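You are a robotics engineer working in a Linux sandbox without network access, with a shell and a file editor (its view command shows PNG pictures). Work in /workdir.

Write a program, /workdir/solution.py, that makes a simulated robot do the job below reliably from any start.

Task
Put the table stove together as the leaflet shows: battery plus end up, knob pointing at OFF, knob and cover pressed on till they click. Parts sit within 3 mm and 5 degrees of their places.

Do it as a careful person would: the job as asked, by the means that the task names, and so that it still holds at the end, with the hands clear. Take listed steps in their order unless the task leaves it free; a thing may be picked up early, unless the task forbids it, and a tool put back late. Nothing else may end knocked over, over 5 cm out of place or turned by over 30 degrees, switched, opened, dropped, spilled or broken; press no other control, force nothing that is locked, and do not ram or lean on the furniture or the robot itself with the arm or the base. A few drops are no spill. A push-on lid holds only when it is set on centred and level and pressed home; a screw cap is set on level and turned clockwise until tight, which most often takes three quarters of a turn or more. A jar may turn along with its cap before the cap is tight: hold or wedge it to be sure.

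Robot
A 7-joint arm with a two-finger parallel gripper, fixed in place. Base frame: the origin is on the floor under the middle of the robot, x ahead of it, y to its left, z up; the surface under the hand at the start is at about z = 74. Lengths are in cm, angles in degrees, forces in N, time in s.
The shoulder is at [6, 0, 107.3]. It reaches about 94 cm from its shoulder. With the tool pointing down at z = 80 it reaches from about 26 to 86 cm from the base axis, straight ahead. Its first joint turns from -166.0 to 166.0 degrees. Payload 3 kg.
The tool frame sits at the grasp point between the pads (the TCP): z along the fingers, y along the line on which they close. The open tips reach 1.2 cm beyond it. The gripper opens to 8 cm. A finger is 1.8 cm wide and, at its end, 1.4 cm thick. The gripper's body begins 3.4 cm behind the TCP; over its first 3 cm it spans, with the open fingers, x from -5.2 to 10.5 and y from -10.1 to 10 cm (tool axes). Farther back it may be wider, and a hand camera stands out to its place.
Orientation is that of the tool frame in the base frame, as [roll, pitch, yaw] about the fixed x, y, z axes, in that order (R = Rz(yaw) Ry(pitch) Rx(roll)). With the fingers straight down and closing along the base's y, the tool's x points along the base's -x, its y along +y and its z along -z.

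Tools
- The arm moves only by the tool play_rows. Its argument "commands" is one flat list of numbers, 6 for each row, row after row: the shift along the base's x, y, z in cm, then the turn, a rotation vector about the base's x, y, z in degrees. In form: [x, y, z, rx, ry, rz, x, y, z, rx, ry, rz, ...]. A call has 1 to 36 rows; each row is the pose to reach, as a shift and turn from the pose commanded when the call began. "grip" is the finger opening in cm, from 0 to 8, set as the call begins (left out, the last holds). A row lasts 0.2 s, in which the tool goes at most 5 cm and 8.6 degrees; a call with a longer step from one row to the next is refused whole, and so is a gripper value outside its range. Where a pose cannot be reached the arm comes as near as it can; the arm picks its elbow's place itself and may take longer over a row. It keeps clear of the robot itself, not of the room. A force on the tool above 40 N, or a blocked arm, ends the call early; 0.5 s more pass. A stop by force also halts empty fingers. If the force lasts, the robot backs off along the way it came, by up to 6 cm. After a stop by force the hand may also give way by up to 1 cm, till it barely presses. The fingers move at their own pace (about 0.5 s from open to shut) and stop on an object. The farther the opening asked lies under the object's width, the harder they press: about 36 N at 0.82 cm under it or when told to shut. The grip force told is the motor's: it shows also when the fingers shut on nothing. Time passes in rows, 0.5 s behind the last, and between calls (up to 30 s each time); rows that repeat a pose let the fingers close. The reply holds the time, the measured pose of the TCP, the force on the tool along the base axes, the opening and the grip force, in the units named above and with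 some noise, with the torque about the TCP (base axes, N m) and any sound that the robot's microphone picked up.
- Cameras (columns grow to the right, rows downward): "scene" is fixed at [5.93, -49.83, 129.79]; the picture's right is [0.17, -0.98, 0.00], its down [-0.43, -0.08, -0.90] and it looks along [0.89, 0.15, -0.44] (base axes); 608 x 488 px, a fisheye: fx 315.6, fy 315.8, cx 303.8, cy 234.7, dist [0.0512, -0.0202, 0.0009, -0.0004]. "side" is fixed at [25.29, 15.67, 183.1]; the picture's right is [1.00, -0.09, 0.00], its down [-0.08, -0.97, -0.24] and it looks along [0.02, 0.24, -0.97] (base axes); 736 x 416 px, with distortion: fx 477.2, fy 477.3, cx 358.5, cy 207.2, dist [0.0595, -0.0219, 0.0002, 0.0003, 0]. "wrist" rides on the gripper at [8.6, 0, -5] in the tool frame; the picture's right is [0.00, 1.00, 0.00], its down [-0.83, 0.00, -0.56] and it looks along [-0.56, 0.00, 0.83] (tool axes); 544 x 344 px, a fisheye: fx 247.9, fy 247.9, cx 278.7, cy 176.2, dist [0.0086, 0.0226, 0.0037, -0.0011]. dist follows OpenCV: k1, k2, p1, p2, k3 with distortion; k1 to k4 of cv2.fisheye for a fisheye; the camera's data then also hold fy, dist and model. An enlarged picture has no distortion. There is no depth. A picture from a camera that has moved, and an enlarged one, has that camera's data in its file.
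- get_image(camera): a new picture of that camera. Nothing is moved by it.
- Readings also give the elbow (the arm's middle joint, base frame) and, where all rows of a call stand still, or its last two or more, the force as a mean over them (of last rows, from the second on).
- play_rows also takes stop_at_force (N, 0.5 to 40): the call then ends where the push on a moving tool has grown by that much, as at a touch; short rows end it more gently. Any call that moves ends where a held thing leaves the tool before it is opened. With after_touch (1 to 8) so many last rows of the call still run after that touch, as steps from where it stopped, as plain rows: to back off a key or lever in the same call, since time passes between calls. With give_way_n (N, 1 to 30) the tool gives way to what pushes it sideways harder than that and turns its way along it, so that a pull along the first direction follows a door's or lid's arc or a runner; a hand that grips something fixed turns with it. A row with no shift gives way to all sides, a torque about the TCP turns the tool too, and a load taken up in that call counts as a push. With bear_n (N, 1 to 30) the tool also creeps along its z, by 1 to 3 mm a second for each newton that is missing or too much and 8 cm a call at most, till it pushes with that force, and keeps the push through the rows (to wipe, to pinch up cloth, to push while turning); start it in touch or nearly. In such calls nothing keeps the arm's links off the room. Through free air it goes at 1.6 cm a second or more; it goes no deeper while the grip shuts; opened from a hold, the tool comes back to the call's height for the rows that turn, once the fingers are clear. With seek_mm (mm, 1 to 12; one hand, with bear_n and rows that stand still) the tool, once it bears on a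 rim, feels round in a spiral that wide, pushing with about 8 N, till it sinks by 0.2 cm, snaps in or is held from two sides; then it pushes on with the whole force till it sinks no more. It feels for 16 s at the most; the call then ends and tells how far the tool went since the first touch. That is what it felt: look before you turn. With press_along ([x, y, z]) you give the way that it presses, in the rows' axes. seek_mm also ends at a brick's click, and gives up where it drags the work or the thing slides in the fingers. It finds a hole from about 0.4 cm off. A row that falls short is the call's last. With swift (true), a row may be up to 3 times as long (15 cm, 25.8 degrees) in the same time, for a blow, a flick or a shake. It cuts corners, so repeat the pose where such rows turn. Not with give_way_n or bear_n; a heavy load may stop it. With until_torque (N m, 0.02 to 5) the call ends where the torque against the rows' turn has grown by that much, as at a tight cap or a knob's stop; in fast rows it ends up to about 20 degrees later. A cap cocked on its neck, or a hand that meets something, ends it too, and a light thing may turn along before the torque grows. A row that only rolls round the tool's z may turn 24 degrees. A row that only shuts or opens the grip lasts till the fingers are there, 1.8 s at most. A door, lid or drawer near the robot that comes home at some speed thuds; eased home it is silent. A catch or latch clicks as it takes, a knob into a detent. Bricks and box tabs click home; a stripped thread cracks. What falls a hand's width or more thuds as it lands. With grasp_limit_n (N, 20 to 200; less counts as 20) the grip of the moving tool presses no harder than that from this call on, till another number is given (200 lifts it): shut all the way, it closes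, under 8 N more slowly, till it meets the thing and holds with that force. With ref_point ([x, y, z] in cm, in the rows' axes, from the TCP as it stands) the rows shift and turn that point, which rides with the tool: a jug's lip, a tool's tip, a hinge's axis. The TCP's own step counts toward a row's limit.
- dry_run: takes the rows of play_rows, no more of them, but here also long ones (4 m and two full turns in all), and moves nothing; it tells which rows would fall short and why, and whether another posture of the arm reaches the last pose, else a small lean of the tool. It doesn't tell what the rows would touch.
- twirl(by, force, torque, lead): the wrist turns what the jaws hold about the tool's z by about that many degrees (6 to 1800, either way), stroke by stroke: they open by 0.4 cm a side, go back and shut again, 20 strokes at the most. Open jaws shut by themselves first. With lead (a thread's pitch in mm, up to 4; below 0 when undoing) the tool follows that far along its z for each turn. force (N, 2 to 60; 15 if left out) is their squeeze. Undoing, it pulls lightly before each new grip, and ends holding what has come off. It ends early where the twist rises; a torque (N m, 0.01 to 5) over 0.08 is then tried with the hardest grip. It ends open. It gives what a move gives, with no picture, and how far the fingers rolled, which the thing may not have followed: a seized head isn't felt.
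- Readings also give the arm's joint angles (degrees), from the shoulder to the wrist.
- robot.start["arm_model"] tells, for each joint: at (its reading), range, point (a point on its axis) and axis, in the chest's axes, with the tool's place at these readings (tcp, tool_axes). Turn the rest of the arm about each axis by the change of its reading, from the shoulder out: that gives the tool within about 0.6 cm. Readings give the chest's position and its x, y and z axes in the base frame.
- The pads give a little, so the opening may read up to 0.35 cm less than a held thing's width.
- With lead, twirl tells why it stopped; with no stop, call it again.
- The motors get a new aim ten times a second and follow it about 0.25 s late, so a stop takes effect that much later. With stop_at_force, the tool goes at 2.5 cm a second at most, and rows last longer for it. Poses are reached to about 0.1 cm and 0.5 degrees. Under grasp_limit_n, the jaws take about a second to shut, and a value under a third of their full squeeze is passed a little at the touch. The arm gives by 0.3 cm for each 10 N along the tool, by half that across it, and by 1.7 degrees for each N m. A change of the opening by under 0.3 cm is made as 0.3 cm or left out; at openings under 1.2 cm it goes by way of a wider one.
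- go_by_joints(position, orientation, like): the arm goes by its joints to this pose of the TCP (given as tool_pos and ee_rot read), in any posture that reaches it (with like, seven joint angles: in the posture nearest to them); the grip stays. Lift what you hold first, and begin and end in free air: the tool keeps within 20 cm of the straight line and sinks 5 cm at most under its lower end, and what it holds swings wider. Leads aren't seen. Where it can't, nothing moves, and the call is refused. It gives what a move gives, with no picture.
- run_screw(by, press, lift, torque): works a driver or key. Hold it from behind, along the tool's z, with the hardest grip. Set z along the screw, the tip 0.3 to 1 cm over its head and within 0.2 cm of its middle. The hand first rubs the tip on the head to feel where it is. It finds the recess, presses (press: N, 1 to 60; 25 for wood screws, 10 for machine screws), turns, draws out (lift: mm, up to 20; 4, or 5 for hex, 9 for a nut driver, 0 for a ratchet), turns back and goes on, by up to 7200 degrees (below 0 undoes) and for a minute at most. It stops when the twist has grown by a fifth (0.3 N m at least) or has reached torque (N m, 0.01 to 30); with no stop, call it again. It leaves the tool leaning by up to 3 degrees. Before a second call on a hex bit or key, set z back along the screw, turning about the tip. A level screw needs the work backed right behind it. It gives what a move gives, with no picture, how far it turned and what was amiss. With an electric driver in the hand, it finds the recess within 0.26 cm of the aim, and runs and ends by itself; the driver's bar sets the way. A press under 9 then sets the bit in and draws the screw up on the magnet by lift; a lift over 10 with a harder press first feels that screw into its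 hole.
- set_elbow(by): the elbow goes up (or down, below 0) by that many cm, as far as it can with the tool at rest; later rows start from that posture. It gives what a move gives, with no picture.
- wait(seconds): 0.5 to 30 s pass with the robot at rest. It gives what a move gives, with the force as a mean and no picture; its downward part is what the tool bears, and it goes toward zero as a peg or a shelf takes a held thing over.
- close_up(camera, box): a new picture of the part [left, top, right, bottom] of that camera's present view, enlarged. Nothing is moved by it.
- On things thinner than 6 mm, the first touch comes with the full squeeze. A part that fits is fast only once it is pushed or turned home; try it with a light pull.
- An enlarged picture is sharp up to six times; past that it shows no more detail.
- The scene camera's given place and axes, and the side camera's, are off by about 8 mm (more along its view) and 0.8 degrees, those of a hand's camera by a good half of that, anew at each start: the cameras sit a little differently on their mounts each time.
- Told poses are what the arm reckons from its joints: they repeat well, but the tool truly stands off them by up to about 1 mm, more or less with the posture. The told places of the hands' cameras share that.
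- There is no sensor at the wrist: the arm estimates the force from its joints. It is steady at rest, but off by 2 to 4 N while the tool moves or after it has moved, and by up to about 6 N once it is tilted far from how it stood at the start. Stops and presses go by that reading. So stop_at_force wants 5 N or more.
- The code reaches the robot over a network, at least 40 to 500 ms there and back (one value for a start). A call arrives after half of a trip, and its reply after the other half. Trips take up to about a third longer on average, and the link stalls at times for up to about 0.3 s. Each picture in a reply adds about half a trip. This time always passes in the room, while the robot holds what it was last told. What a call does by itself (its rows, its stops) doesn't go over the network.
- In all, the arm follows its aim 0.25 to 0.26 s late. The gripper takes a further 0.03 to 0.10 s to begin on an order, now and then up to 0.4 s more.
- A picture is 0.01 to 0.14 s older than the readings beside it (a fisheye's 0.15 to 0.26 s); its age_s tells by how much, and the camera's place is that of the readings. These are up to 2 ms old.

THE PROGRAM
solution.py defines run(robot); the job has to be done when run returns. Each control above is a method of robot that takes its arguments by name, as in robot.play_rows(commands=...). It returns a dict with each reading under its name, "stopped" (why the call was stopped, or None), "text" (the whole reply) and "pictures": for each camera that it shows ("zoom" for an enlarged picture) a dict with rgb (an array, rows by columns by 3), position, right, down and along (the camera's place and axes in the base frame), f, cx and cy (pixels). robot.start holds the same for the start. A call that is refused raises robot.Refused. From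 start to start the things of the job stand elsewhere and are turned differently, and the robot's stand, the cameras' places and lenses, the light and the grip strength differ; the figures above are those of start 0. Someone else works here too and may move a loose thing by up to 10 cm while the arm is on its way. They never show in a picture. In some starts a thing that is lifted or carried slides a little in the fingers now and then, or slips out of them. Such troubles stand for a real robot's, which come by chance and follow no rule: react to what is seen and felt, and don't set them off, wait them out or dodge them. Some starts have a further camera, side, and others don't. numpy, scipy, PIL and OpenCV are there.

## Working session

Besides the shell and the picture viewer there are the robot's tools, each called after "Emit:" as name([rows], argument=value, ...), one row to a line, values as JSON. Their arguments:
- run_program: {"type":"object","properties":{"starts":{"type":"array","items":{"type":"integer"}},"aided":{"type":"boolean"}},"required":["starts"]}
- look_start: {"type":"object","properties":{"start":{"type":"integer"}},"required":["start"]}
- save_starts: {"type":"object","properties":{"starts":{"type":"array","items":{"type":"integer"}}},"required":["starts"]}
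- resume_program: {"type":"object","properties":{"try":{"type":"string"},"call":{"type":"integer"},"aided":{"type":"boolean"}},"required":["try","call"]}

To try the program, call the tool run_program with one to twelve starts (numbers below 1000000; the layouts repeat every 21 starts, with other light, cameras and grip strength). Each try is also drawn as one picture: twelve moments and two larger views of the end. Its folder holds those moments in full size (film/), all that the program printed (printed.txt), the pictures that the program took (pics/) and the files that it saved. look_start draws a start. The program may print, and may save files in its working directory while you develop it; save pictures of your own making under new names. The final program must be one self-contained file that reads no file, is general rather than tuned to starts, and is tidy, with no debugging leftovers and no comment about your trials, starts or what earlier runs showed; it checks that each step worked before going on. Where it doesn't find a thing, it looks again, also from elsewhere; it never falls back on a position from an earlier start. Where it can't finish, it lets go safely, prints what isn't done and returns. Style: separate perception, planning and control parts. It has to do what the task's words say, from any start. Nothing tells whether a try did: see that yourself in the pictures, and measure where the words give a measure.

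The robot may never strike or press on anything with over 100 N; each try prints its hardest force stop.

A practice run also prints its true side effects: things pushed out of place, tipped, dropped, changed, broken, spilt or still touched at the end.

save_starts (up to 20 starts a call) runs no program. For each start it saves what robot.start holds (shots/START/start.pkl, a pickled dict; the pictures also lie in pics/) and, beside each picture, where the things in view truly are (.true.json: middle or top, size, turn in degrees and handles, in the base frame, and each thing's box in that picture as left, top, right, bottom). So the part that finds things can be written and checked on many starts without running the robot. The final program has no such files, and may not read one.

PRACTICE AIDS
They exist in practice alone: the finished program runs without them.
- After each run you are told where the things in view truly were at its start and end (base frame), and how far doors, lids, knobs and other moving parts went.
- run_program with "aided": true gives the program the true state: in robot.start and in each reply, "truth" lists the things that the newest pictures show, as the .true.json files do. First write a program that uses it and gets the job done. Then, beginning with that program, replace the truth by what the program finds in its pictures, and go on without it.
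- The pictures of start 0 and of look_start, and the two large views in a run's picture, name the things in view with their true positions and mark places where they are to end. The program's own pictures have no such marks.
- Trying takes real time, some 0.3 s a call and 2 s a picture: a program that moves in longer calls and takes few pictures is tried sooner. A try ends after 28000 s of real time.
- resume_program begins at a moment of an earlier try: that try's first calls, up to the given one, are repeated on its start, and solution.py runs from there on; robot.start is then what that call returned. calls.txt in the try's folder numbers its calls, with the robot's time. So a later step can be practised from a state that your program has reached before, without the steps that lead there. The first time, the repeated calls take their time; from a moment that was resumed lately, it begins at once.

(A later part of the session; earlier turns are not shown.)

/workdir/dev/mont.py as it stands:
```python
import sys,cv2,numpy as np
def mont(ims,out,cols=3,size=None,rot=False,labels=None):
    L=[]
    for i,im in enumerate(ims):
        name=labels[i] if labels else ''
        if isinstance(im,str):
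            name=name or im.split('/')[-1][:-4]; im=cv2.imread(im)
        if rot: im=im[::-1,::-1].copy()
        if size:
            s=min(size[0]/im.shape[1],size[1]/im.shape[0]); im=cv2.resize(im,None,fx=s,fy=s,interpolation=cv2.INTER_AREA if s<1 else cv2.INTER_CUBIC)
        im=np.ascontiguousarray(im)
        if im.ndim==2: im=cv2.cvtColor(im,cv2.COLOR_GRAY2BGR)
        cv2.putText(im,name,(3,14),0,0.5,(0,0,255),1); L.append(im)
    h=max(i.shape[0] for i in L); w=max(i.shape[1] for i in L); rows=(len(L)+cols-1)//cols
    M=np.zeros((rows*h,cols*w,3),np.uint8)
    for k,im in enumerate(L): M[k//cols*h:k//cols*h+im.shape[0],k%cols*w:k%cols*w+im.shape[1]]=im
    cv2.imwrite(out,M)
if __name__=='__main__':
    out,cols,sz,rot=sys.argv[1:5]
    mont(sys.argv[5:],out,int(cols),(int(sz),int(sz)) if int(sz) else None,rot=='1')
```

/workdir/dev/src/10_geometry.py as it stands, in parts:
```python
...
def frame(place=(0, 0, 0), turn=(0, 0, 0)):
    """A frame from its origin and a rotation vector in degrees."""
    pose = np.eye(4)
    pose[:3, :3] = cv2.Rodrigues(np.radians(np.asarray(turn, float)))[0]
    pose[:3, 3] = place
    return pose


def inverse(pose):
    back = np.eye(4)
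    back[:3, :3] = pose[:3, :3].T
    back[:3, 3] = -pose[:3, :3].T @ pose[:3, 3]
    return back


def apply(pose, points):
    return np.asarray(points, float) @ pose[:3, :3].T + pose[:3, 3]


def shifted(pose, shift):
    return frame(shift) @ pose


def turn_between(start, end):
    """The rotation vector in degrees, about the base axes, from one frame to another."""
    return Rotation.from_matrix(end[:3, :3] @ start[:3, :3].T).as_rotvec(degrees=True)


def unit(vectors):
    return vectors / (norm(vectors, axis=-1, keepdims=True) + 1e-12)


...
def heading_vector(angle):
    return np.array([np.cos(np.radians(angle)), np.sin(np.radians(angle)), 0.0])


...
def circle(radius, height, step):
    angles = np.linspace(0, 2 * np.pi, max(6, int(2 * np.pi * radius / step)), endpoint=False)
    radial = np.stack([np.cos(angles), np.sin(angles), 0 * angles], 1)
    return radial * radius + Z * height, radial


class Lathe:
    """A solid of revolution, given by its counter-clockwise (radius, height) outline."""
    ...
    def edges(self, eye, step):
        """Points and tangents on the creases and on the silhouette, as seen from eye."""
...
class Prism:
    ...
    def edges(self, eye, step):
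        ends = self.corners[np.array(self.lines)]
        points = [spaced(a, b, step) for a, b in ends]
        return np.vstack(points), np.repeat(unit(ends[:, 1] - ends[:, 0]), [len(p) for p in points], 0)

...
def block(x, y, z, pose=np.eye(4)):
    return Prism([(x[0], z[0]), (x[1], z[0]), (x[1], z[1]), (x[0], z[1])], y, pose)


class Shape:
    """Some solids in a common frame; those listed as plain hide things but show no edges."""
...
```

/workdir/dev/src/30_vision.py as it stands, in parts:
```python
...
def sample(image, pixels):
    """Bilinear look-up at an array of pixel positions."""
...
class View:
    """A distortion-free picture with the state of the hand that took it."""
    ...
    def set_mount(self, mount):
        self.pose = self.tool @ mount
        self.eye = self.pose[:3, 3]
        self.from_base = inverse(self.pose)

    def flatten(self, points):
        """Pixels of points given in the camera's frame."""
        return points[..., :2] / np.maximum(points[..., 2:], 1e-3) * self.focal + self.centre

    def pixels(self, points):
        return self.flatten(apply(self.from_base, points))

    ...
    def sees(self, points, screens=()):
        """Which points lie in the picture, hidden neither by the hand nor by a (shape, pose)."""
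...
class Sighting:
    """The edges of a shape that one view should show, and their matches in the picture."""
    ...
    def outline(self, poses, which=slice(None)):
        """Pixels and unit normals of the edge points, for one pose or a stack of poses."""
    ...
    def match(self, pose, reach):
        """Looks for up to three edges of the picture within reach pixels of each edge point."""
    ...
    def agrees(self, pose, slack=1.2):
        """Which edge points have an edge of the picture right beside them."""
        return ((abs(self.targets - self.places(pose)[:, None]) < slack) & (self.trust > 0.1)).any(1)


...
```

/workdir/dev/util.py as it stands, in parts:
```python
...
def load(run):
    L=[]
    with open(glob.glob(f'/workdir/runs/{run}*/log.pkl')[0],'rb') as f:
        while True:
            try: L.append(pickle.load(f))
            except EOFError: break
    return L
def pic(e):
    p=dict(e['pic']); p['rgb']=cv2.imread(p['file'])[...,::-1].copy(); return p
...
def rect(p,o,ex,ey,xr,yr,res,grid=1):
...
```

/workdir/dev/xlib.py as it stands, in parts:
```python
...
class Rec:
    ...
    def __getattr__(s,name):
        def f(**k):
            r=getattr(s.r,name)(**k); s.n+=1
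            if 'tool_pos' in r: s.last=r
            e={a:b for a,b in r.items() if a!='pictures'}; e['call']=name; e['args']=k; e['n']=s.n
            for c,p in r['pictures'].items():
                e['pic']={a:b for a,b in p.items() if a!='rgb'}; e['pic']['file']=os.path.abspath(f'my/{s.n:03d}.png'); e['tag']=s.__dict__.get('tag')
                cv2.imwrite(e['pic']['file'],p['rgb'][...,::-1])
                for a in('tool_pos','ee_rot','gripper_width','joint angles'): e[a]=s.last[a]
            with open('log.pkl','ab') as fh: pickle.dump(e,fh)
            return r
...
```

View /workdir/tmp/a.png

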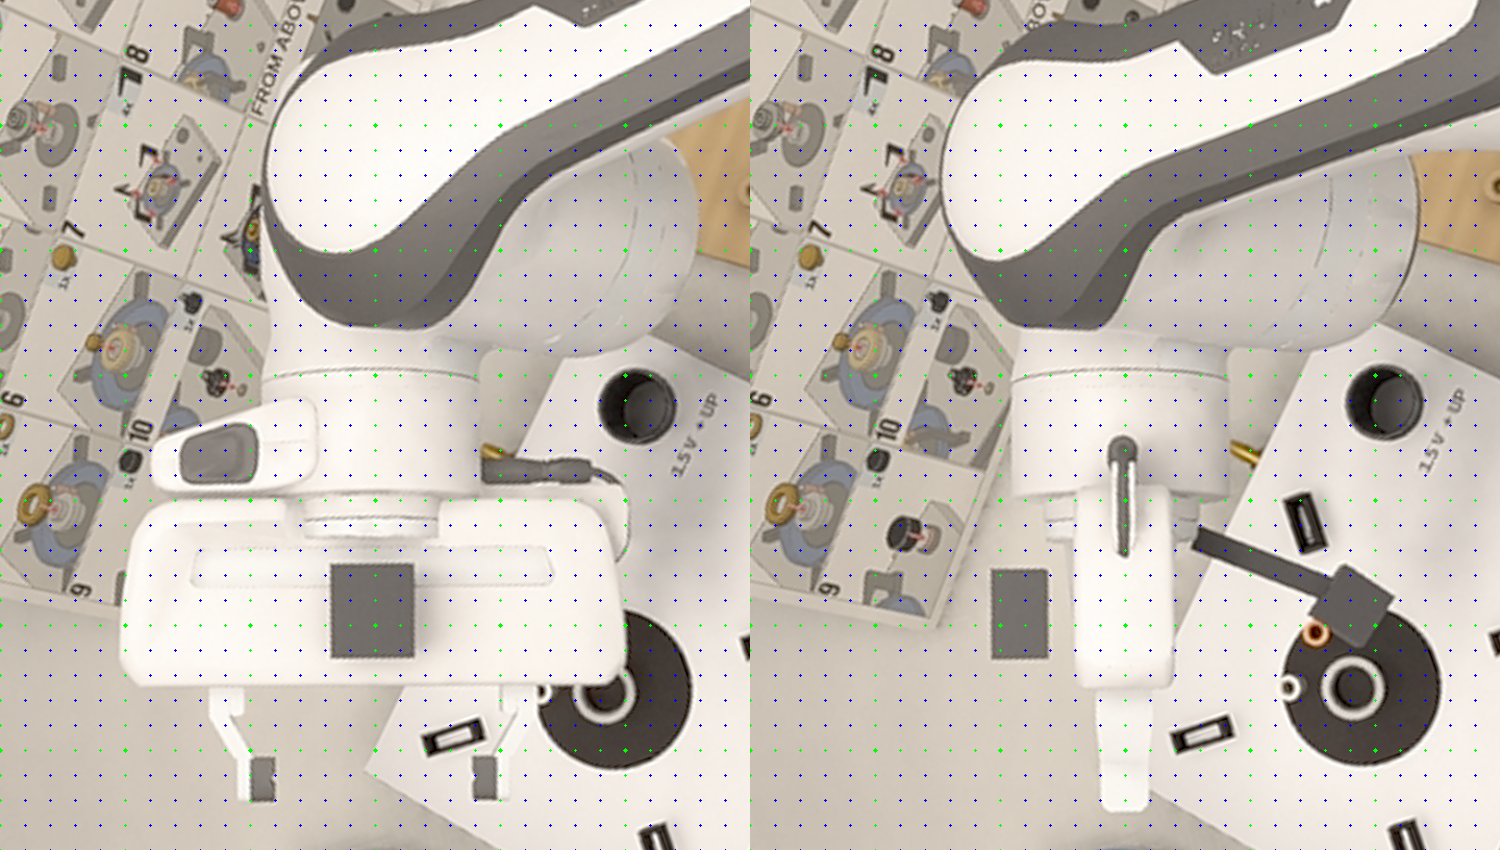

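View /workdir/tmp/b.png

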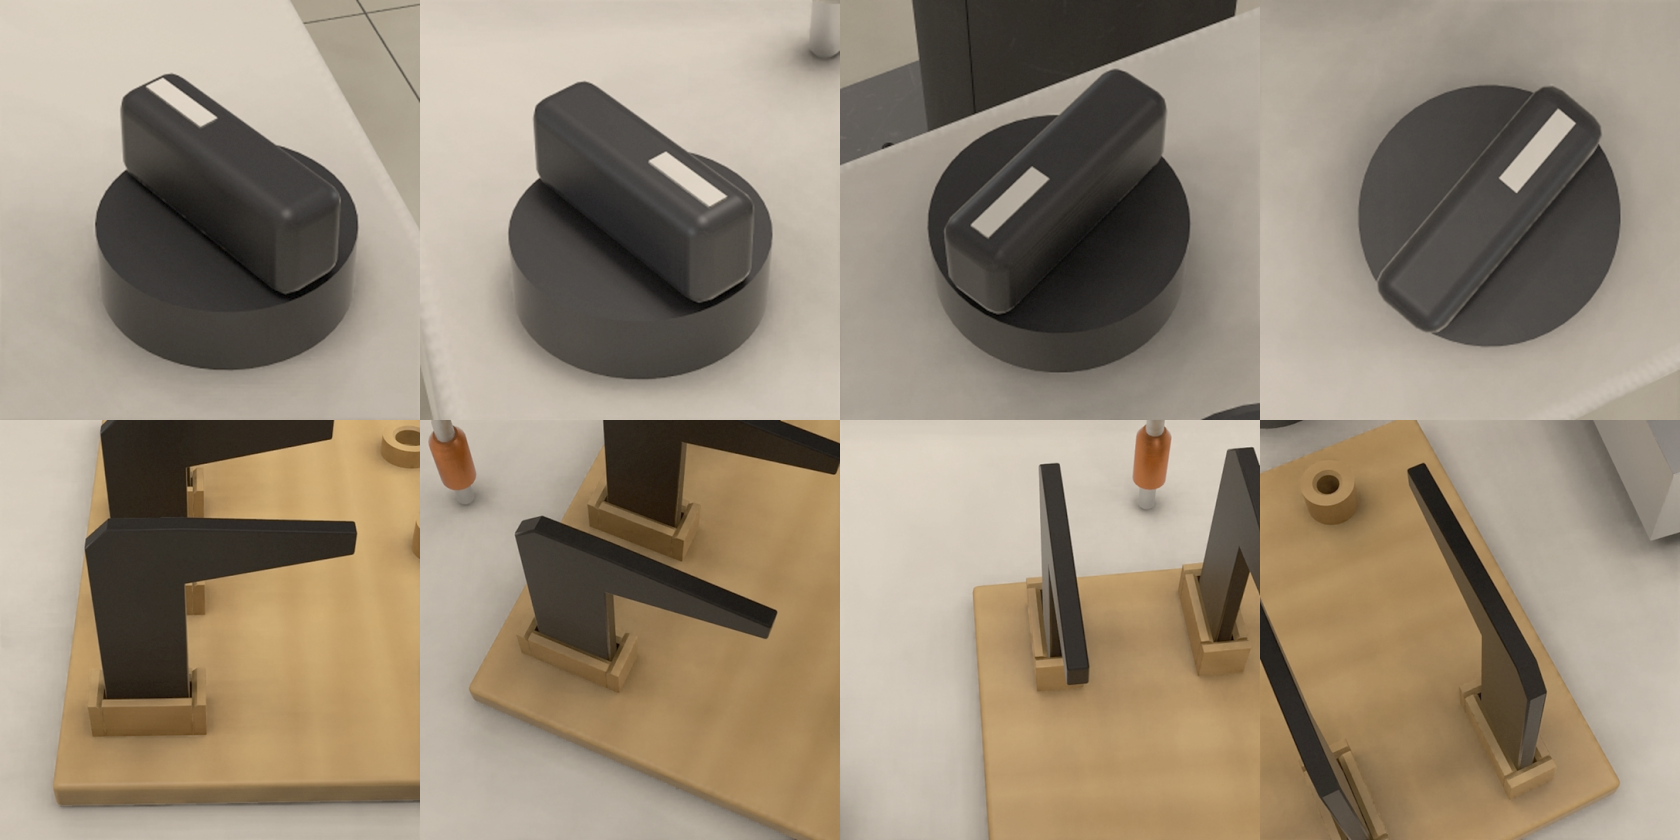

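```bash
cd /workdir; cat > dev/fitlib.py <<'E'
from util import *
for f in ('00_head','10_geometry','30_vision'): exec(open(f'/workdir/dev/src/{f}.py').read())
@lru_cache(None)
def hand_shape(o):
    h=o/2
    return Shape([block((-1,1),(h-.05,h+1.6),(-.7,1.3)),block((-1,1),(-h-1.6,-h+.05),(-.7,1.3)),block((-1.2,1.2),(h+.8,h+2.8),(-3.4,-.6)),block((-1.2,1.2),(-h-2.8,-h-.8),(-3.4,-.6))])
M0=np.eye(4); M0[:3,:3]=Rotation.from_matrix([[0,-.8268,-.5625],[1,0,0],[0,-.5625,.8268]]).as_matrix(); M0[:3,3]=8.6,0,-5
def toolof(e):
    T=np.eye(4); T[:3,:3]=Rotation.from_euler('xyz',e['ee_rot'],degrees=True).as_matrix(); T[:3,3]=e['tool_pos']; return T
def viewof(e,M): return View(pic(e),toolof(e),e['gripper_width'],M)
def overlay(s,pose,scale=1,gamma=.65,im=None):
    if im is None:
        im=(255*(s.view.bytes[...,::-1]/255)**gamma).astype(np.uint8); im=cv2.resize(im,None,fx=scale,fy=scale,interpolation=cv2.INTER_CUBIC)
    s.match(pose,3); ok=s.agrees(pose)
    for u,o in zip(s.outline(pose)[0],ok): cv2.circle(im,tuple(np.round(((u+.5)*scale-.5)*8).astype(int).tolist()),6,(0,255,0) if o else (0,0,255),-1,cv2.LINE_AA,3)
    return im
def fitdims(items,D,S,reaches=(8,5,3,2)):
    """items(D)-> list of (view,shape,pose,viewpose); D dict, S spreads"""
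    D=dict(D); D0=dict(D); keys=list(S)
    for reach in reaches:
        it=items(D); ss=[]; meta=[]
        for v,sh,pose,vp in it:
            v.set_mount(inverse(v.tool)@vp); s=Sighting(v,sh,pose); s.match(pose,reach); ss.append(s)
            eye=apply(inverse(pose),v.eye); step=5*norm(eye)/v.focal; P,_=sh.edges(eye,step); seen=v.sees(apply(pose,P),[(sh,pose)]); meta.append((eye,step,seen))
        def places(D):
            o=[]
            for (v,sh,pose,vp),s,(eye,step,seen) in zip(items(D),ss,meta):
                P=sh.edges(eye,step)[0]
                P=P[seen] if len(P)==len(seen) else s.points
                o.append((v.flatten(apply(inverse(vp)@pose,P))*s.normals).sum(1))
            return np.concatenate(o)
        p0=places(D); J=np.array([(places({**D,k:D[k]+1e-6})-p0)/1e-6*S[k] for k in keys])
        tg=np.vstack([s.targets for s in ss]); tr=np.vstack([s.trust for s in ss]); x=np.zeros(len(keys)); off=np.array([(D[k]-D0[k])/S[k] for k in keys])
        for slack in np.geomspace(reach/2,reach/4,10):
            g=tg-(p0+x@J)[:,None]; o=tr*np.exp(-.5*(g/slack)**2); t=o.sum(1); r=(o*g).sum(1)/(t+1e-9); w=t/(t+.25)/slack**2
            x+=np.linalg.solve((J*w)@J.T+np.eye(len(x)),(J*w)@r-(x+off))
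        for k,d in zip(keys,x): D[k]+=d*S[k]
        print(reach,len(r),np.sqrt((w*r*r).sum()/w.sum()),(t>.1).mean())
    return D
def show(it,out,cols=3,scale=1,rot=True):
    ims=[]
    for v,sh,pose,vp in it:
        v.set_mount(inverse(v.tool)@vp); ims.append(overlay(Sighting(v,sh,pose),pose,scale))
    mont(ims,out,cols,rot=rot)
E
cat > dev/fit_stove.py <<'E'
from fitlib import *
from types import SimpleNamespace as N
L={e['n']:e for e in load('006')}
ns=[n for n in L if 'pic' in L[n] and n<55 and n%7!=0]
V={n:viewof(L[n],M0) for n in ns}
def socket(ro,rc,ri,z0,z1,c,zb,at): return Lathe([(0,z0),(ro,z0),(ro,z1),(rc,z1),(ri,z1-c),(ri,zb),(0,zb)],at)
@lru_cache(100)
def stove(kv):
    d=N(**dict(kv)); S=[block((d.x0,d.x1),(d.y0,d.y1),(-d.th,0)),Lathe([(0,0),(d.dr,0),(d.dr,d.dz1),(d.dr2,d.dz),(0,d.dz)])]
    S+=[socket(d.co,d.cc,d.ci,d.dz,d.cz,d.cch,d.dz+.001,(0,0,0))]
    for sx in(-1,1): S+=[socket(d.so,d.sc,d.si,d.dz,d.sz,d.sch,d.dz+.001,(sx*d.sx,d.sy,0))]
    S+=[Lathe([(d.wi,0),(d.wo,0),(d.wo,d.wz1),(d.wo2,d.wz),(d.wc,d.wz),(d.wi,d.wz2)],(d.wx,d.wy,0))]
    S+=[Lathe([(0,0),(d.kr,0),(d.kr,d.kz),(d.ks,d.kz),(d.ks,d.kz1),(d.kt,d.kz2),(0,d.kz2)],(d.kx,d.ky,0))]
    for a in(45,135,225,315): S+=[block((d.f0,d.f1),(-d.fw,d.fw),(0,d.fz),frame(turn=(0,0,a)))]
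    return Shape(S)
G=dict(x0=-11.5,x1=18.5,y0=-11,y1=11,th=3.5,dr=4.6,dz1=.2,dr2=4.45,dz=.4,co=1.7,cc=1.35,ci=1.15,cz=2.0,cch=.2,so=.65,sc=.45,si=.33,sz=1.8,sch=.13,sx=1.75,sy=3.3,wi=1.8,wo=2.2,wz1=1.35,wo2=2.1,wz=1.5,wc=1.9,wz2=1.35,wx=14.6,wy=5.8,kr=.9,kz=.2,ks=.3,kz1=1.1,kt=.2,kz2=1.25,kx=14.6,ky=-5.7,f0=7.95,f1=11.2,fw=.65,fz=1.5)
D=dict(G,mx=0,my=0,mz=0,ma=0,mb=0,mc=0,px=0,py=0,pz=0,pa=0); S={k:.15 for k in D}; S.update(pa=.5,ma=.3,mb=.3,mc=.3,th=.5)
for k in range(1,8):
    for j in range(6): D[f'v{k}{j}']=0; S[f'v{k}{j}']=.04 if j<3 else .05
P0=frame([31.5,39.6,78.9],(0,0,-52))@frame([-3.45,-1.37,0],(0,0,.2))
M1=shifted(M0,[-.446,.023,.448])@frame(turn=[-.045,.39,.172])
def items(D):
    d=N(**D); sh=stove(tuple((k,D[k]) for k in G)); M=M1@frame((d.mx,d.my,d.mz),(d.ma,d.mb,d.mc)); P=P0@frame((d.px,d.py,d.pz),(0,0,d.pa)); o=[]
    for n in use:
        v=[D[f'v{n//7}{j}'] for j in range(6)]; o.append((V[n],sh,P,V[n].tool@frame(v[:3],v[3:])@M))
    return o
use=[n for n in ns if n%7==1]; D=fitdims(items,D,S,(5,3))
use=ns; D=fitdims(items,D,S,(7,4,3))
print({k:round(float(v),3) for k,v in D.items()}); d=N(**D); M=M1@frame((d.mx,d.my,d.mz),(d.ma,d.mb,d.mc)); print(M,turn_between(M0,M),items(D)[0][2]); np.save('tmp/M0.npy',M)
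use=[8,9,11,45,46,29]; show(items(D),'tmp/a.png')
E
time python3 dev/fit_stove.py
```

```text
5 7750 0.4875891613071029 0.9327741935483871
3 7079 0.39833864067679087 0.9062014408814805
7 22834 0.7497091303199469 0.9419724971533678
4 23801 0.5288276885757195 0.8921894038065628
3 24078 0.4284252807698875 0.8485754630783288
{'x0': -11.38, 'x1': 18.388, 'y0': -10.909, 'y1': 10.916, 'th': 3.503, 'dr': 4.572, 'dz1': 0.174, 'dr2': 4.576, 'dz': 0.16, 'co': 1.691, 'cc': 1.317, 'ci': 1.317, 'cz': 1.978, 'cch': -0.001, 'so': 0.675, 'sc': 0.471, 'si': 0.445, 'sz': 1.778, 'sch': 0.3, 'sx': 1.75, 'sy': 3.293, 'wi': 1.902, 'wo': 2.086, 'wz1': 1.259, 'wo2': 1.902, 'wz': 1.506, 'wc': 1.904, 'wz2': 1.505, 'wx': 14.626, 'wy': 5.77, 'kr': 0.897, 'kz': 0.194, 'ks': 0.297, 'kz1': 1.139, 'kt': 0.199, 'kz2': 1.29, 'kx': 14.625, 'ky': -5.773, 'f0': 7.907, 'f1': 11.197, 'fw': 0.691, 'fz': 1.564, 'mx': 0.095, 'my': -0.072, 'mz': -0.141, 'ma': -0.156, 'mb': -0.281, 'mc': 0.503, 'px': -0.028, 'py': 0.026, 'pz': 0.06, 'pa': -0.455, 'v10': -0.0, 'v11': 0.014, 'v12': 0.003, 'v13': 0.009, 'v14': 0.002, 'v15': 0.039, 'v20': 0.012, 'v21': -0.017, 'v22': 0.029, 'v23': -0.052, 'v24': -0.001, 'v25': -0.039, 'v30': -0.007, 'v31': -0.003, 'v32': -0.02, 'v33': 0.032, 'v34': 0.045, 'v35': 0.02, 'v40': 0.023, 'v41': -0.01, 'v42': 0.023, 'v43': 0.026, 'v44': -0.084, 'v45': -0.076, 'v50': -0.012, 'v51': 0.029, 'v52': -0.022, 'v53': 0.057, 'v54': 0.024, 'v55': 0.045, 'v60': -0.005, 'v61': -0.004, 'v62': 0.008, 'v63': -0.03, 'v64': -0.032, 'v65': 0.019, 'v70': -0.001, 'v71': -0.003, 'v72': -0.026, 'v73': -0.043, 'v74': 0.042, 'v75': 0.009}
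[[-0.009 -0.825 -0.565  8.293]
 [ 1.    -0.012  0.002  0.117]
 [-0.008 -0.565  0.825 -4.629]
 [ 0.     0.     0.     1.   ]] [-0.47  -0.199  0.497] [[ 0.612  0.791  0.    28.3  ]
 [-0.791  0.612  0.    41.513]
 [ 0.     0.     1.    78.96 ]
 [ 0.     0.     0.     1.   ]]
real	0m28.425s
user	0m29.061s
sys	0m0.508s
```

View /workdir/tmp/a.png

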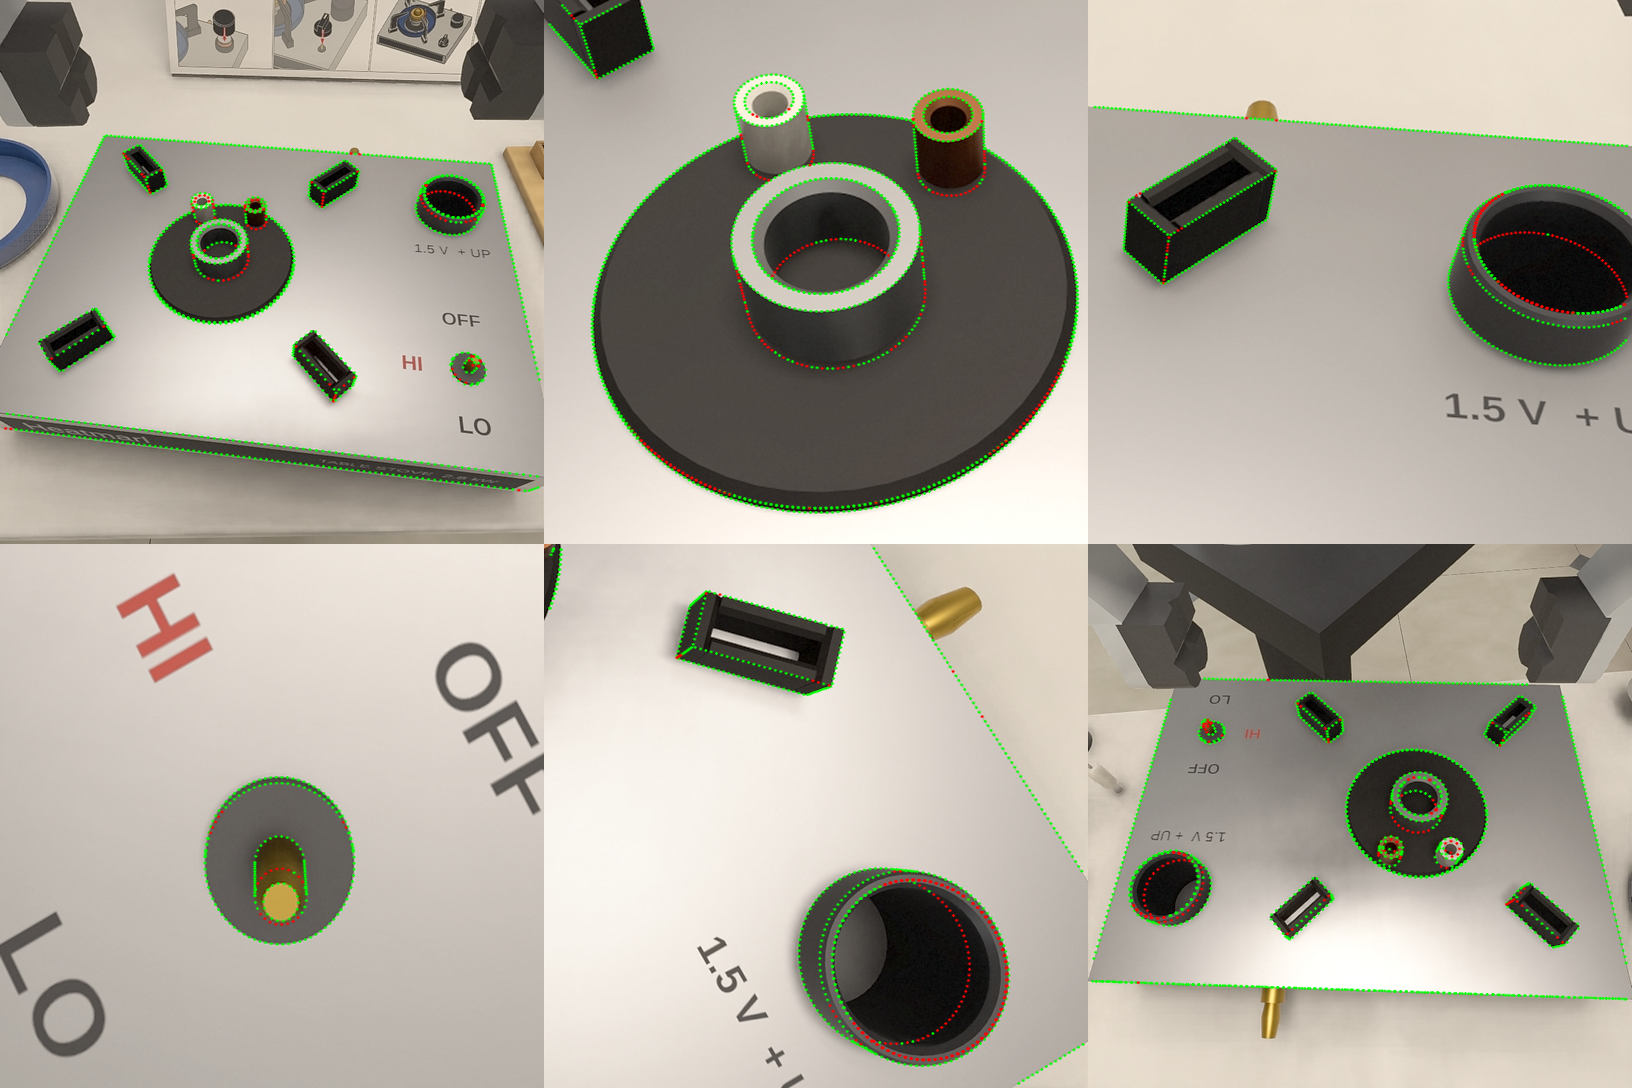

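```bash
cd /workdir; python3 - <<'E'
import json,glob
S={}
for f in glob.glob('shots/*/pics/*.true.json'):
    for t in json.load(open(f))['things']: S.setdefault(t['name'],set()).add(tuple(t['size'])+tuple(k for k in t if k not in('name','centre','size','yaw','tilt','foot_top_z','box')))
print(S)
s=open('dev/fit_stove.py').read()
s=s.replace("D=dict(G,mx=0","D=dict(G,fs=0,fa=0,cu=0,cv=0,mx=0").replace("th=.5)","th=.5,fs=.01,fa=.003,cu=.01,cv=.01)\nfor k in 'x0 x1 y0 y1'.split()+sys.argv[1:]: del S[k]")
s=s.replace("V[n].tool@frame(v[:3],v[3:])@M))","V[n].tool@frame(v[:3],v[3:])@M)); V[n].focal=F[n][0]*(1+d.fs); V[n].centre=F[n][1]+F[n][0]*np.array([d.cu,d.cv])").replace("def socket","F={n:(v.focal,v.centre) for n,v in V.items()}\ndef socket")
s=s.replace("M1=shifted(M0,[-.446,.023,.448])@frame(turn=[-.045,.39,.172])","M1=shifted(M0,[-.446,.023,.448])@frame(turn=[-.045,.39,.172])@frame((.095,-.072,-.141),(-.156,-.281,.503))").replace("(0,0,.2))","(0,0,-.25))")
open('dev/fit_stove.py','w').write(s)
E
python3 dev/fit_stove.py fs cu cv | cut -c1-1500 | tail -n 9 &  python3 dev/fit_stove.py > tmp/o1; wait; tail -n 9 tmp/o1; python3 dev/fit_stove.py cu cv| tail -n 9
```

```text
{'table stove': {(30.0, 24.6, 7.0)}, 'igniter': {(1.2, 1.2, 4.5)}, 'flame probe': {(1.2, 1.2, 4.8)}, 'burner head': {(5.4, 5.4, 4.6)}, 'flame ring': {(5.8, 5.8, 1.3)}, 'centre cap': {(2.4, 2.4, 2.4)}, 'drip pan': {(14.9, 14.9, 2.0)}, 'support fin': {(6.6, 0.5, 7.4)}, 'battery': {(3.3, 3.3, 6.2)}, 'battery cover': {(5.0, 5.0, 2.9)}, 'stove knob': {(4.0, 4.0, 2.8)}, 'parts stand': {(20.0, 15.0, 2.4)}, 'leaflet': {(42.0, 19.3, 26.5)}}
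3 22990 0.3945990027737107 0.8774684645498043
{'x0': -11.5, 'x1': 18.5, 'y0': -11.0, 'y1': 11.0, 'th': 3.437, 'dr': 4.604, 'dz1': 0.18, 'dr2': 4.616, 'dz': 0.113, 'co': 1.703, 'cc': 1.327, 'ci': 1.319, 'cz': 1.996, 'cch': 0.165, 'so': 0.68, 'sc': 0.475, 'si': 0.458, 'sz': 1.796, 'sch': 0.172, 'sx': 1.763, 'sy': 3.315, 'wi': 1.856, 'wo': 2.1, 'wz1': 1.279, 'wo2': 2.026, 'wz': 1.406, 'wc': 2.026, 'wz2': 1.408, 'wx': 14.721, 'wy': 5.81, 'kr': 0.903, 'kz': 0.192, 'ks': 0.299, 'kz1': 1.142, 'kt': 0.2, 'kz2': 1.295, 'kx': 14.726, 'ky': -5.809, 'f0': 7.965, 'f1': 11.276, 'fw': 0.696, 'fz': 1.578, 'fs': 0.0, 'fa': 0.0, 'cu': 0.0, 'cv': 0.0, 'mx': 0.014, 'my': 0.005, 'mz': -0.179, 'ma': 0.016, 'mb': -0.026, 'mc': 0.091, 'px': -0.063, 'py': 0.04, 'pz': 0.056, 'pa': -0.112, 'v10': 0.012, 'v11': 0.012, 'v12': -0.004, 'v13': -0.023, 'v14': -0.036, 'v15': 0.028, 'v20': 0.012, 'v21': -0.003, 'v22': 0.009, 'v23': -0.037, 'v24': 0.059, 'v25': -0.042, 'v30': -0.009, 'v31': -0.016, 'v32': -0.021, 'v33': 0.03, 'v34': 0.022, 'v35': 0.007, 'v40': 0.026, 'v41': 0.009, 'v42': 0.012, 'v43': 0.107, 'v44': -0.04, 'v45': -0.022, 'v50': -0.024, 'v51': 0.012, 'v52': -0.018, 'v53': 0.035, 'v54': 0.081, 'v55': 0.035, 'v60': -0.008, 'v61': -0.007, 'v62': 0.021, 'v63': -0.02, 'v64': -0.104, 'v65': 0.018, 'v70': -0.002, 'v71': -0.008, 'v72': -0.008, 'v73': -0.094, 'v74': 0.019, 'v75': -0.02}
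[[-0.01  -0.825 -0.565  8.389]
 [ 1.    -0.013  0.001  0.131]
 [-0.009 -0.565  0.825 -4.779]
 [ 0.     0.     0.     1.   ]] [-0.5   -0.183  0.588] [[ 0.611  0.792  0.    28.29 ]
 [-0.792  0.611  0.    41.55 ]
 [ 0.     0.     1.    78.956]
 [ 0.     0.     0.     1.   ]]
3 23150 0.3891869680915108 0.8784017278617711
{'x0': -11.5, 'x1': 18.5, 'y0': -11.0, 'y1': 11.0, 'th': 3.473, 'dr': 4.604, 'dz1': 0.181, 'dr2': 4.61, 'dz': 0.158, 'co': 1.703, 'cc': 1.326, 'ci': 1.308, 'cz': 1.995, 'cch': 0.364, 'so': 0.68, 'sc': 0.475, 'si': 0.45, 'sz': 1.795, 'sch': 0.219, 'sx': 1.763, 'sy': 3.315, 'wi': 1.856, 'wo': 2.099, 'wz1': 1.278, 'wo2': 2.026, 'wz': 1.404, 'wc': 2.025, 'wz2': 1.406, 'wx': 14.72, 'wy': 5.809, 'kr': 0.903, 'kz': 0.192, 'ks': 0.299, 'kz1': 1.138, 'kt': 0.2, 'kz2': 1.293, 'kx': 14.725, 'ky': -5.81, 'f0': 7.964, 'f1': 11.274, 'fw': 0.696, 'fz': 1.577, 'fs': -0.003, 'fa': 0.0, 'cu': 0.0, 'cv': -0.002, 'mx': 0.021, 'my': -0.021, 'mz': -0.072, 'ma': 0.114, 'mb': -0.036, 'mc': 0.118, 'px': -0.063, 'py': 0.042, 'pz': 0.032, 'pa': -0.141, 'v10': 0.007, 'v11': 0.012, 'v12': 0.004, 'v13': -0.025, 'v14': -0.005, 'v15': 0.024, 'v20': 0.008, 'v21': -0.001, 'v22': 0.012, 'v23': -0.032, 'v24': 0.095, 'v25': -0.044, 'v30': -0.018, 'v31': -0.013, 'v32': -0.02, 'v33': 0.034, 'v34': 0.068, 'v35': 0.006, 'v40': 0.018, 'v41': 0.006, 'v42': 0.013, 'v43': 0.102, 'v44': -0.018, 'v45': -0.034, 'v50': -0.014, 'v51': 0.014, 'v52': -0.02, 'v53': 0.043, 'v54': 0.019, 'v55': 0.041, 'v60': 0.001, 'v61': -0.007, 'v62': 0.02, 'v63': -0.021, 'v64': -0.158, 'v65': 0.019, 'v70': 0.001, 'v71': -0.009, 'v72': -0.012, 'v73': -0.102, 'v74': 0.004, 'v75': -0.008}
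[[-0.011 -0.826 -0.564  8.351]
 [ 1.    -0.014  0.001  0.139]
 [-0.009 -0.564  0.826 -4.677]
 [ 0.     0.     0.     1.   ]] [-0.508 -0.085  0.615] [[ 0.61   0.792  0.    28.291]
 [-0.792  0.61   0.    41.55 ]
 [ 0.     0.     1.    78.932]
 [ 0.     0.     0.     1.   ]]
3 22873 0.38324932787956817 0.879552310584532
{'x0': -11.5, 'x1': 18.5, 'y0': -11.0, 'y1': 11.0, 'th': 3.437, 'dr': 4.604, 'dz1': 0.182, 'dr2': 4.608, 'dz': 0.17, 'co': 1.703, 'cc': 1.327, 'ci': 1.308, 'cz': 1.997, 'cch': 0.363, 'so': 0.68, 'sc': 0.475, 'si': 0.453, 'sz': 1.797, 'sch': 0.161, 'sx': 1.763, 'sy': 3.316, 'wi': 1.856, 'wo': 2.099, 'wz1': 1.272, 'wo2': 2.026, 'wz': 1.406, 'wc': 2.026, 'wz2': 1.408, 'wx': 14.721, 'wy': 5.81, 'kr': 0.904, 'kz': 0.191, 'ks': 0.299, 'kz1': 1.141, 'kt': 0.2, 'kz2': 1.295, 'kx': 14.726, 'ky': -5.81, 'f0': 7.965, 'f1': 11.276, 'fw': 0.696, 'fz': 1.579, 'fs': 0.001, 'fa': 0.0, 'cu': 0.0, 'cv': 0.0, 'mx': 0.016, 'my': 0.005, 'mz': -0.197, 'ma': 0.011, 'mb': -0.031, 'mc': 0.11, 'px': -0.063, 'py': 0.042, 'pz': 0.06, 'pa': -0.129, 'v10': 0.017, 'v11': 0.011, 'v12': -0.003, 'v13': -0.026, 'v14': -0.05, 'v15': 0.024, 'v20': 0.014, 'v21': 0.0, 'v22': 0.009, 'v23': -0.032, 'v24': 0.055, 'v25': -0.042, 'v30': -0.009, 'v31': -0.013, 'v32': -0.019, 'v33': 0.04, 'v34': 0.015, 'v35': 0.009, 'v40': 0.022, 'v41': 0.005, 'v42': 0.013, 'v43': 0.1, 'v44': -0.03, 'v45': -0.032, 'v50': -0.02, 'v51': 0.015, 'v52': -0.02, 'v53': 0.049, 'v54': 0.084, 'v55': 0.044, 'v60': -0.011, 'v61': -0.009, 'v62': 0.02, 'v63': -0.029, 'v64': -0.099, 'v65': 0.016, 'v70': -0.005, 'v71': -0.008, 'v72': -0.01, 'v73': -0.103, 'v74': 0.027, 'v75': -0.016}
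[[-0.011 -0.825 -0.565  8.4  ]
 [ 1.    -0.014  0.001  0.133]
 [-0.009 -0.565  0.825 -4.794]
 [ 0.     0.     0.     1.   ]] [-0.507 -0.188  0.605] [[ 0.61   0.792  0.    28.291]
 [-0.792  0.61   0.    41.551]
 [ 0.     0.     1.    78.96 ]
 [ 0.     0.     0.     1.   ]]
```

```bash
cd /workdir; cat >> dev/fitlib.py <<'E'
def rzscan(views,rr,zr,res=0.01):
    """views: list of (view,pose)"""
    rs=np.arange(*rr,res); zs=np.arange(*zr,res); A=np.zeros((len(zs),len(rs))); an=np.linspace(0,2*np.pi,72,endpoint=False); rad=np.c_[np.cos(an),np.sin(an),0*an]; tan=rad[:,[1,0,2]]*(-1,1,0)
    for v,pose in views:
        for i,z in enumerate(zs):
            P=rs[:,None,None]*rad+Z*z; u=v.pixels(apply(pose,P)); t=unit(v.pixels(apply(pose,P+.01*tan))-u); f=sample(v.directions,u); nx,ny=t[...,1],-t[...,0]
            A[i]+=np.maximum(0,(f[...,0]*(nx*nx-ny*ny)+f[...,1]*2*nx*ny)*8-7*norm(f,axis=-1)).mean(1)
    A/=len(views); A=cv2.GaussianBlur(A,(0,0),1); pk=np.argwhere((A==cv2.dilate(A,np.ones((9,9))))&(A>.12))
    return sorted([(round(float(rs[j]),3),round(float(zs[i]),3),round(float(A[i,j]),2)) for i,j in pk],key=lambda t:-t[2])[:12]
E
cat >> dev/fit_stove.py <<'E'
for name,at,k,rr,zr in (('centre',(0,0,0),2,(.8,2),(0,2.3)),('disc',(0,0,0),2,(4,5),(-.2,.8)),('white',(-d.sx,d.sy,0),2,(.2,.8),(.2,2)),('copper',(d.sx,d.sy,0),2,(.2,.8),(.2,2)),('well',(d.wx,d.wy,0),4,(1.5,2.3),(-4.5,1.8))):
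    use=[n for n in ns if n%7==k]; vs=[]
    for v,sh,pose,vp in items(D): v.set_mount(inverse(v.tool)@vp); vs.append((v,pose@frame(at)))
    print(name,rzscan(vs,rr,zr))
use=[n for n in ns if n%7==4]; ims=[]
for v,sh,pose,vp in items(D):
    T=pose@frame((0,0,1.6),(0,0,45)); p=dict(rgb=v.bytes,position=vp[:3,3],right=vp[:3,0],down=vp[:3,1],along=vp[:3,2],f=v.focal,cx=v.centre[0],cy=v.centre[1])
    ims.append(np.clip(rect(p,T[:3,3],T[:3,0],T[:3,1],(7.5,11.8),(-1.2,1.2),.01,.5)*2.,0,255).astype(np.uint8))
mont(ims,'tmp/a.png',3)
E
python3 dev/fit_stove.py fs cu cv | tail -n 5
cat > dev/t.py <<'E'
from fitlib import *
M=np.load('tmp/M0.npy'); L=[e for e in load('008') if 'pic' in e]
T={t['name']:t for t in json.load(open('shots/0/pics/000_side.true.json'))['things'][::-1]}
ims=[]
for name in ('igniter','flame probe','centre cap','burner head','flame ring','battery','battery cover','stove knob','drip pan'):
    t=T[name]; vs=[(viewof(e,M),frame([*t['centre'][:2],73.96])) for e in L if e['tag']==name]
    if name in('igniter','flame probe','centre cap'):
        v,P=vs[0]; ex=unit(np.cross(Z,v.eye-P[:3,3])); vp=v.pose
        p=dict(rgb=v.bytes,position=vp[:3,3],right=vp[:3,0],down=vp[:3,1],along=vp[:3,2],f=v.focal,cx=v.centre[0],cy=v.centre[1])
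        ims.append(rect(p,P[:3,3],ex,Z,(-1.5,1.5),(-1,5.5),.01,.5))
v=viewof([e for e in L if e['n']==76][0],M); vp=v.pose; p=dict(rgb=v.bytes,position=vp[:3,3],right=vp[:3,0],down=vp[:3,1],along=vp[:3,2],f=v.focal,cx=v.centre[0],cy=v.centre[1])
ims.append(rect(p,np.array([54.7,29.9,74.96])-heading_vector(-45)*.25,heading_vector(225),Z,(-4,4),(-1,8),.014,.5))
mont([np.hstack([cv2.copyMakeBorder(i,0,650-i.shape[0],0,0,0) for i in ims])],'tmp/b.png',1)
E
python3 dev/t.py
```

```text
centre [(1.71, 1.99, 0.98), (1.14, 1.8, 0.95), (1.33, 1.99, 0.91), (1.25, 1.42, 0.26), (1.7, 0.39, 0.24), (1.47, 2.29, 0.2), (1.54, 1.69, 0.18), (1.15, 0.36, 0.17), (1.07, 2.29, 0.17), (1.73, 0.84, 0.16), (1.67, 1.26, 0.16), (1.0, 0.44, 0.15)]
disc [(4.63, 0.11, 0.87), (4.4, 0.41, 0.69), (4.44, -0.09, 0.17)]
white [(0.35, 1.66, 0.94), (0.68, 1.8, 0.84), (0.48, 1.79, 0.83), (0.68, 0.38, 0.48), (0.58, 1.48, 0.25), (0.48, 1.35, 0.17), (0.67, 0.87, 0.16), (0.68, 0.99, 0.16), (0.29, 0.6, 0.15), (0.35, 0.42, 0.14), (0.42, 0.21, 0.12), (0.26, 0.73, 0.12)]
copper [(0.68, 1.8, 0.95), (0.48, 1.79, 0.92), (0.34, 1.66, 0.9), (0.69, 0.4, 0.39), (0.59, 1.42, 0.29), (0.5, 1.25, 0.2), (0.31, 0.58, 0.15), (0.61, 0.95, 0.14), (0.2, 0.85, 0.12)]
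well [(1.86, 1.4, 0.9), (2.03, 1.42, 0.82), (1.72, 1.21, 0.77), (2.1, 1.29, 0.75), (2.11, 0.01, 0.5), (1.96, 1.19, 0.41), (2.19, -0.09, 0.38), (2.29, 0.2, 0.38), (2.29, 0.69, 0.29), (2.29, 0.6, 0.28), (2.01, 0.72, 0.21), (1.72, -3.78, 0.19)]
```

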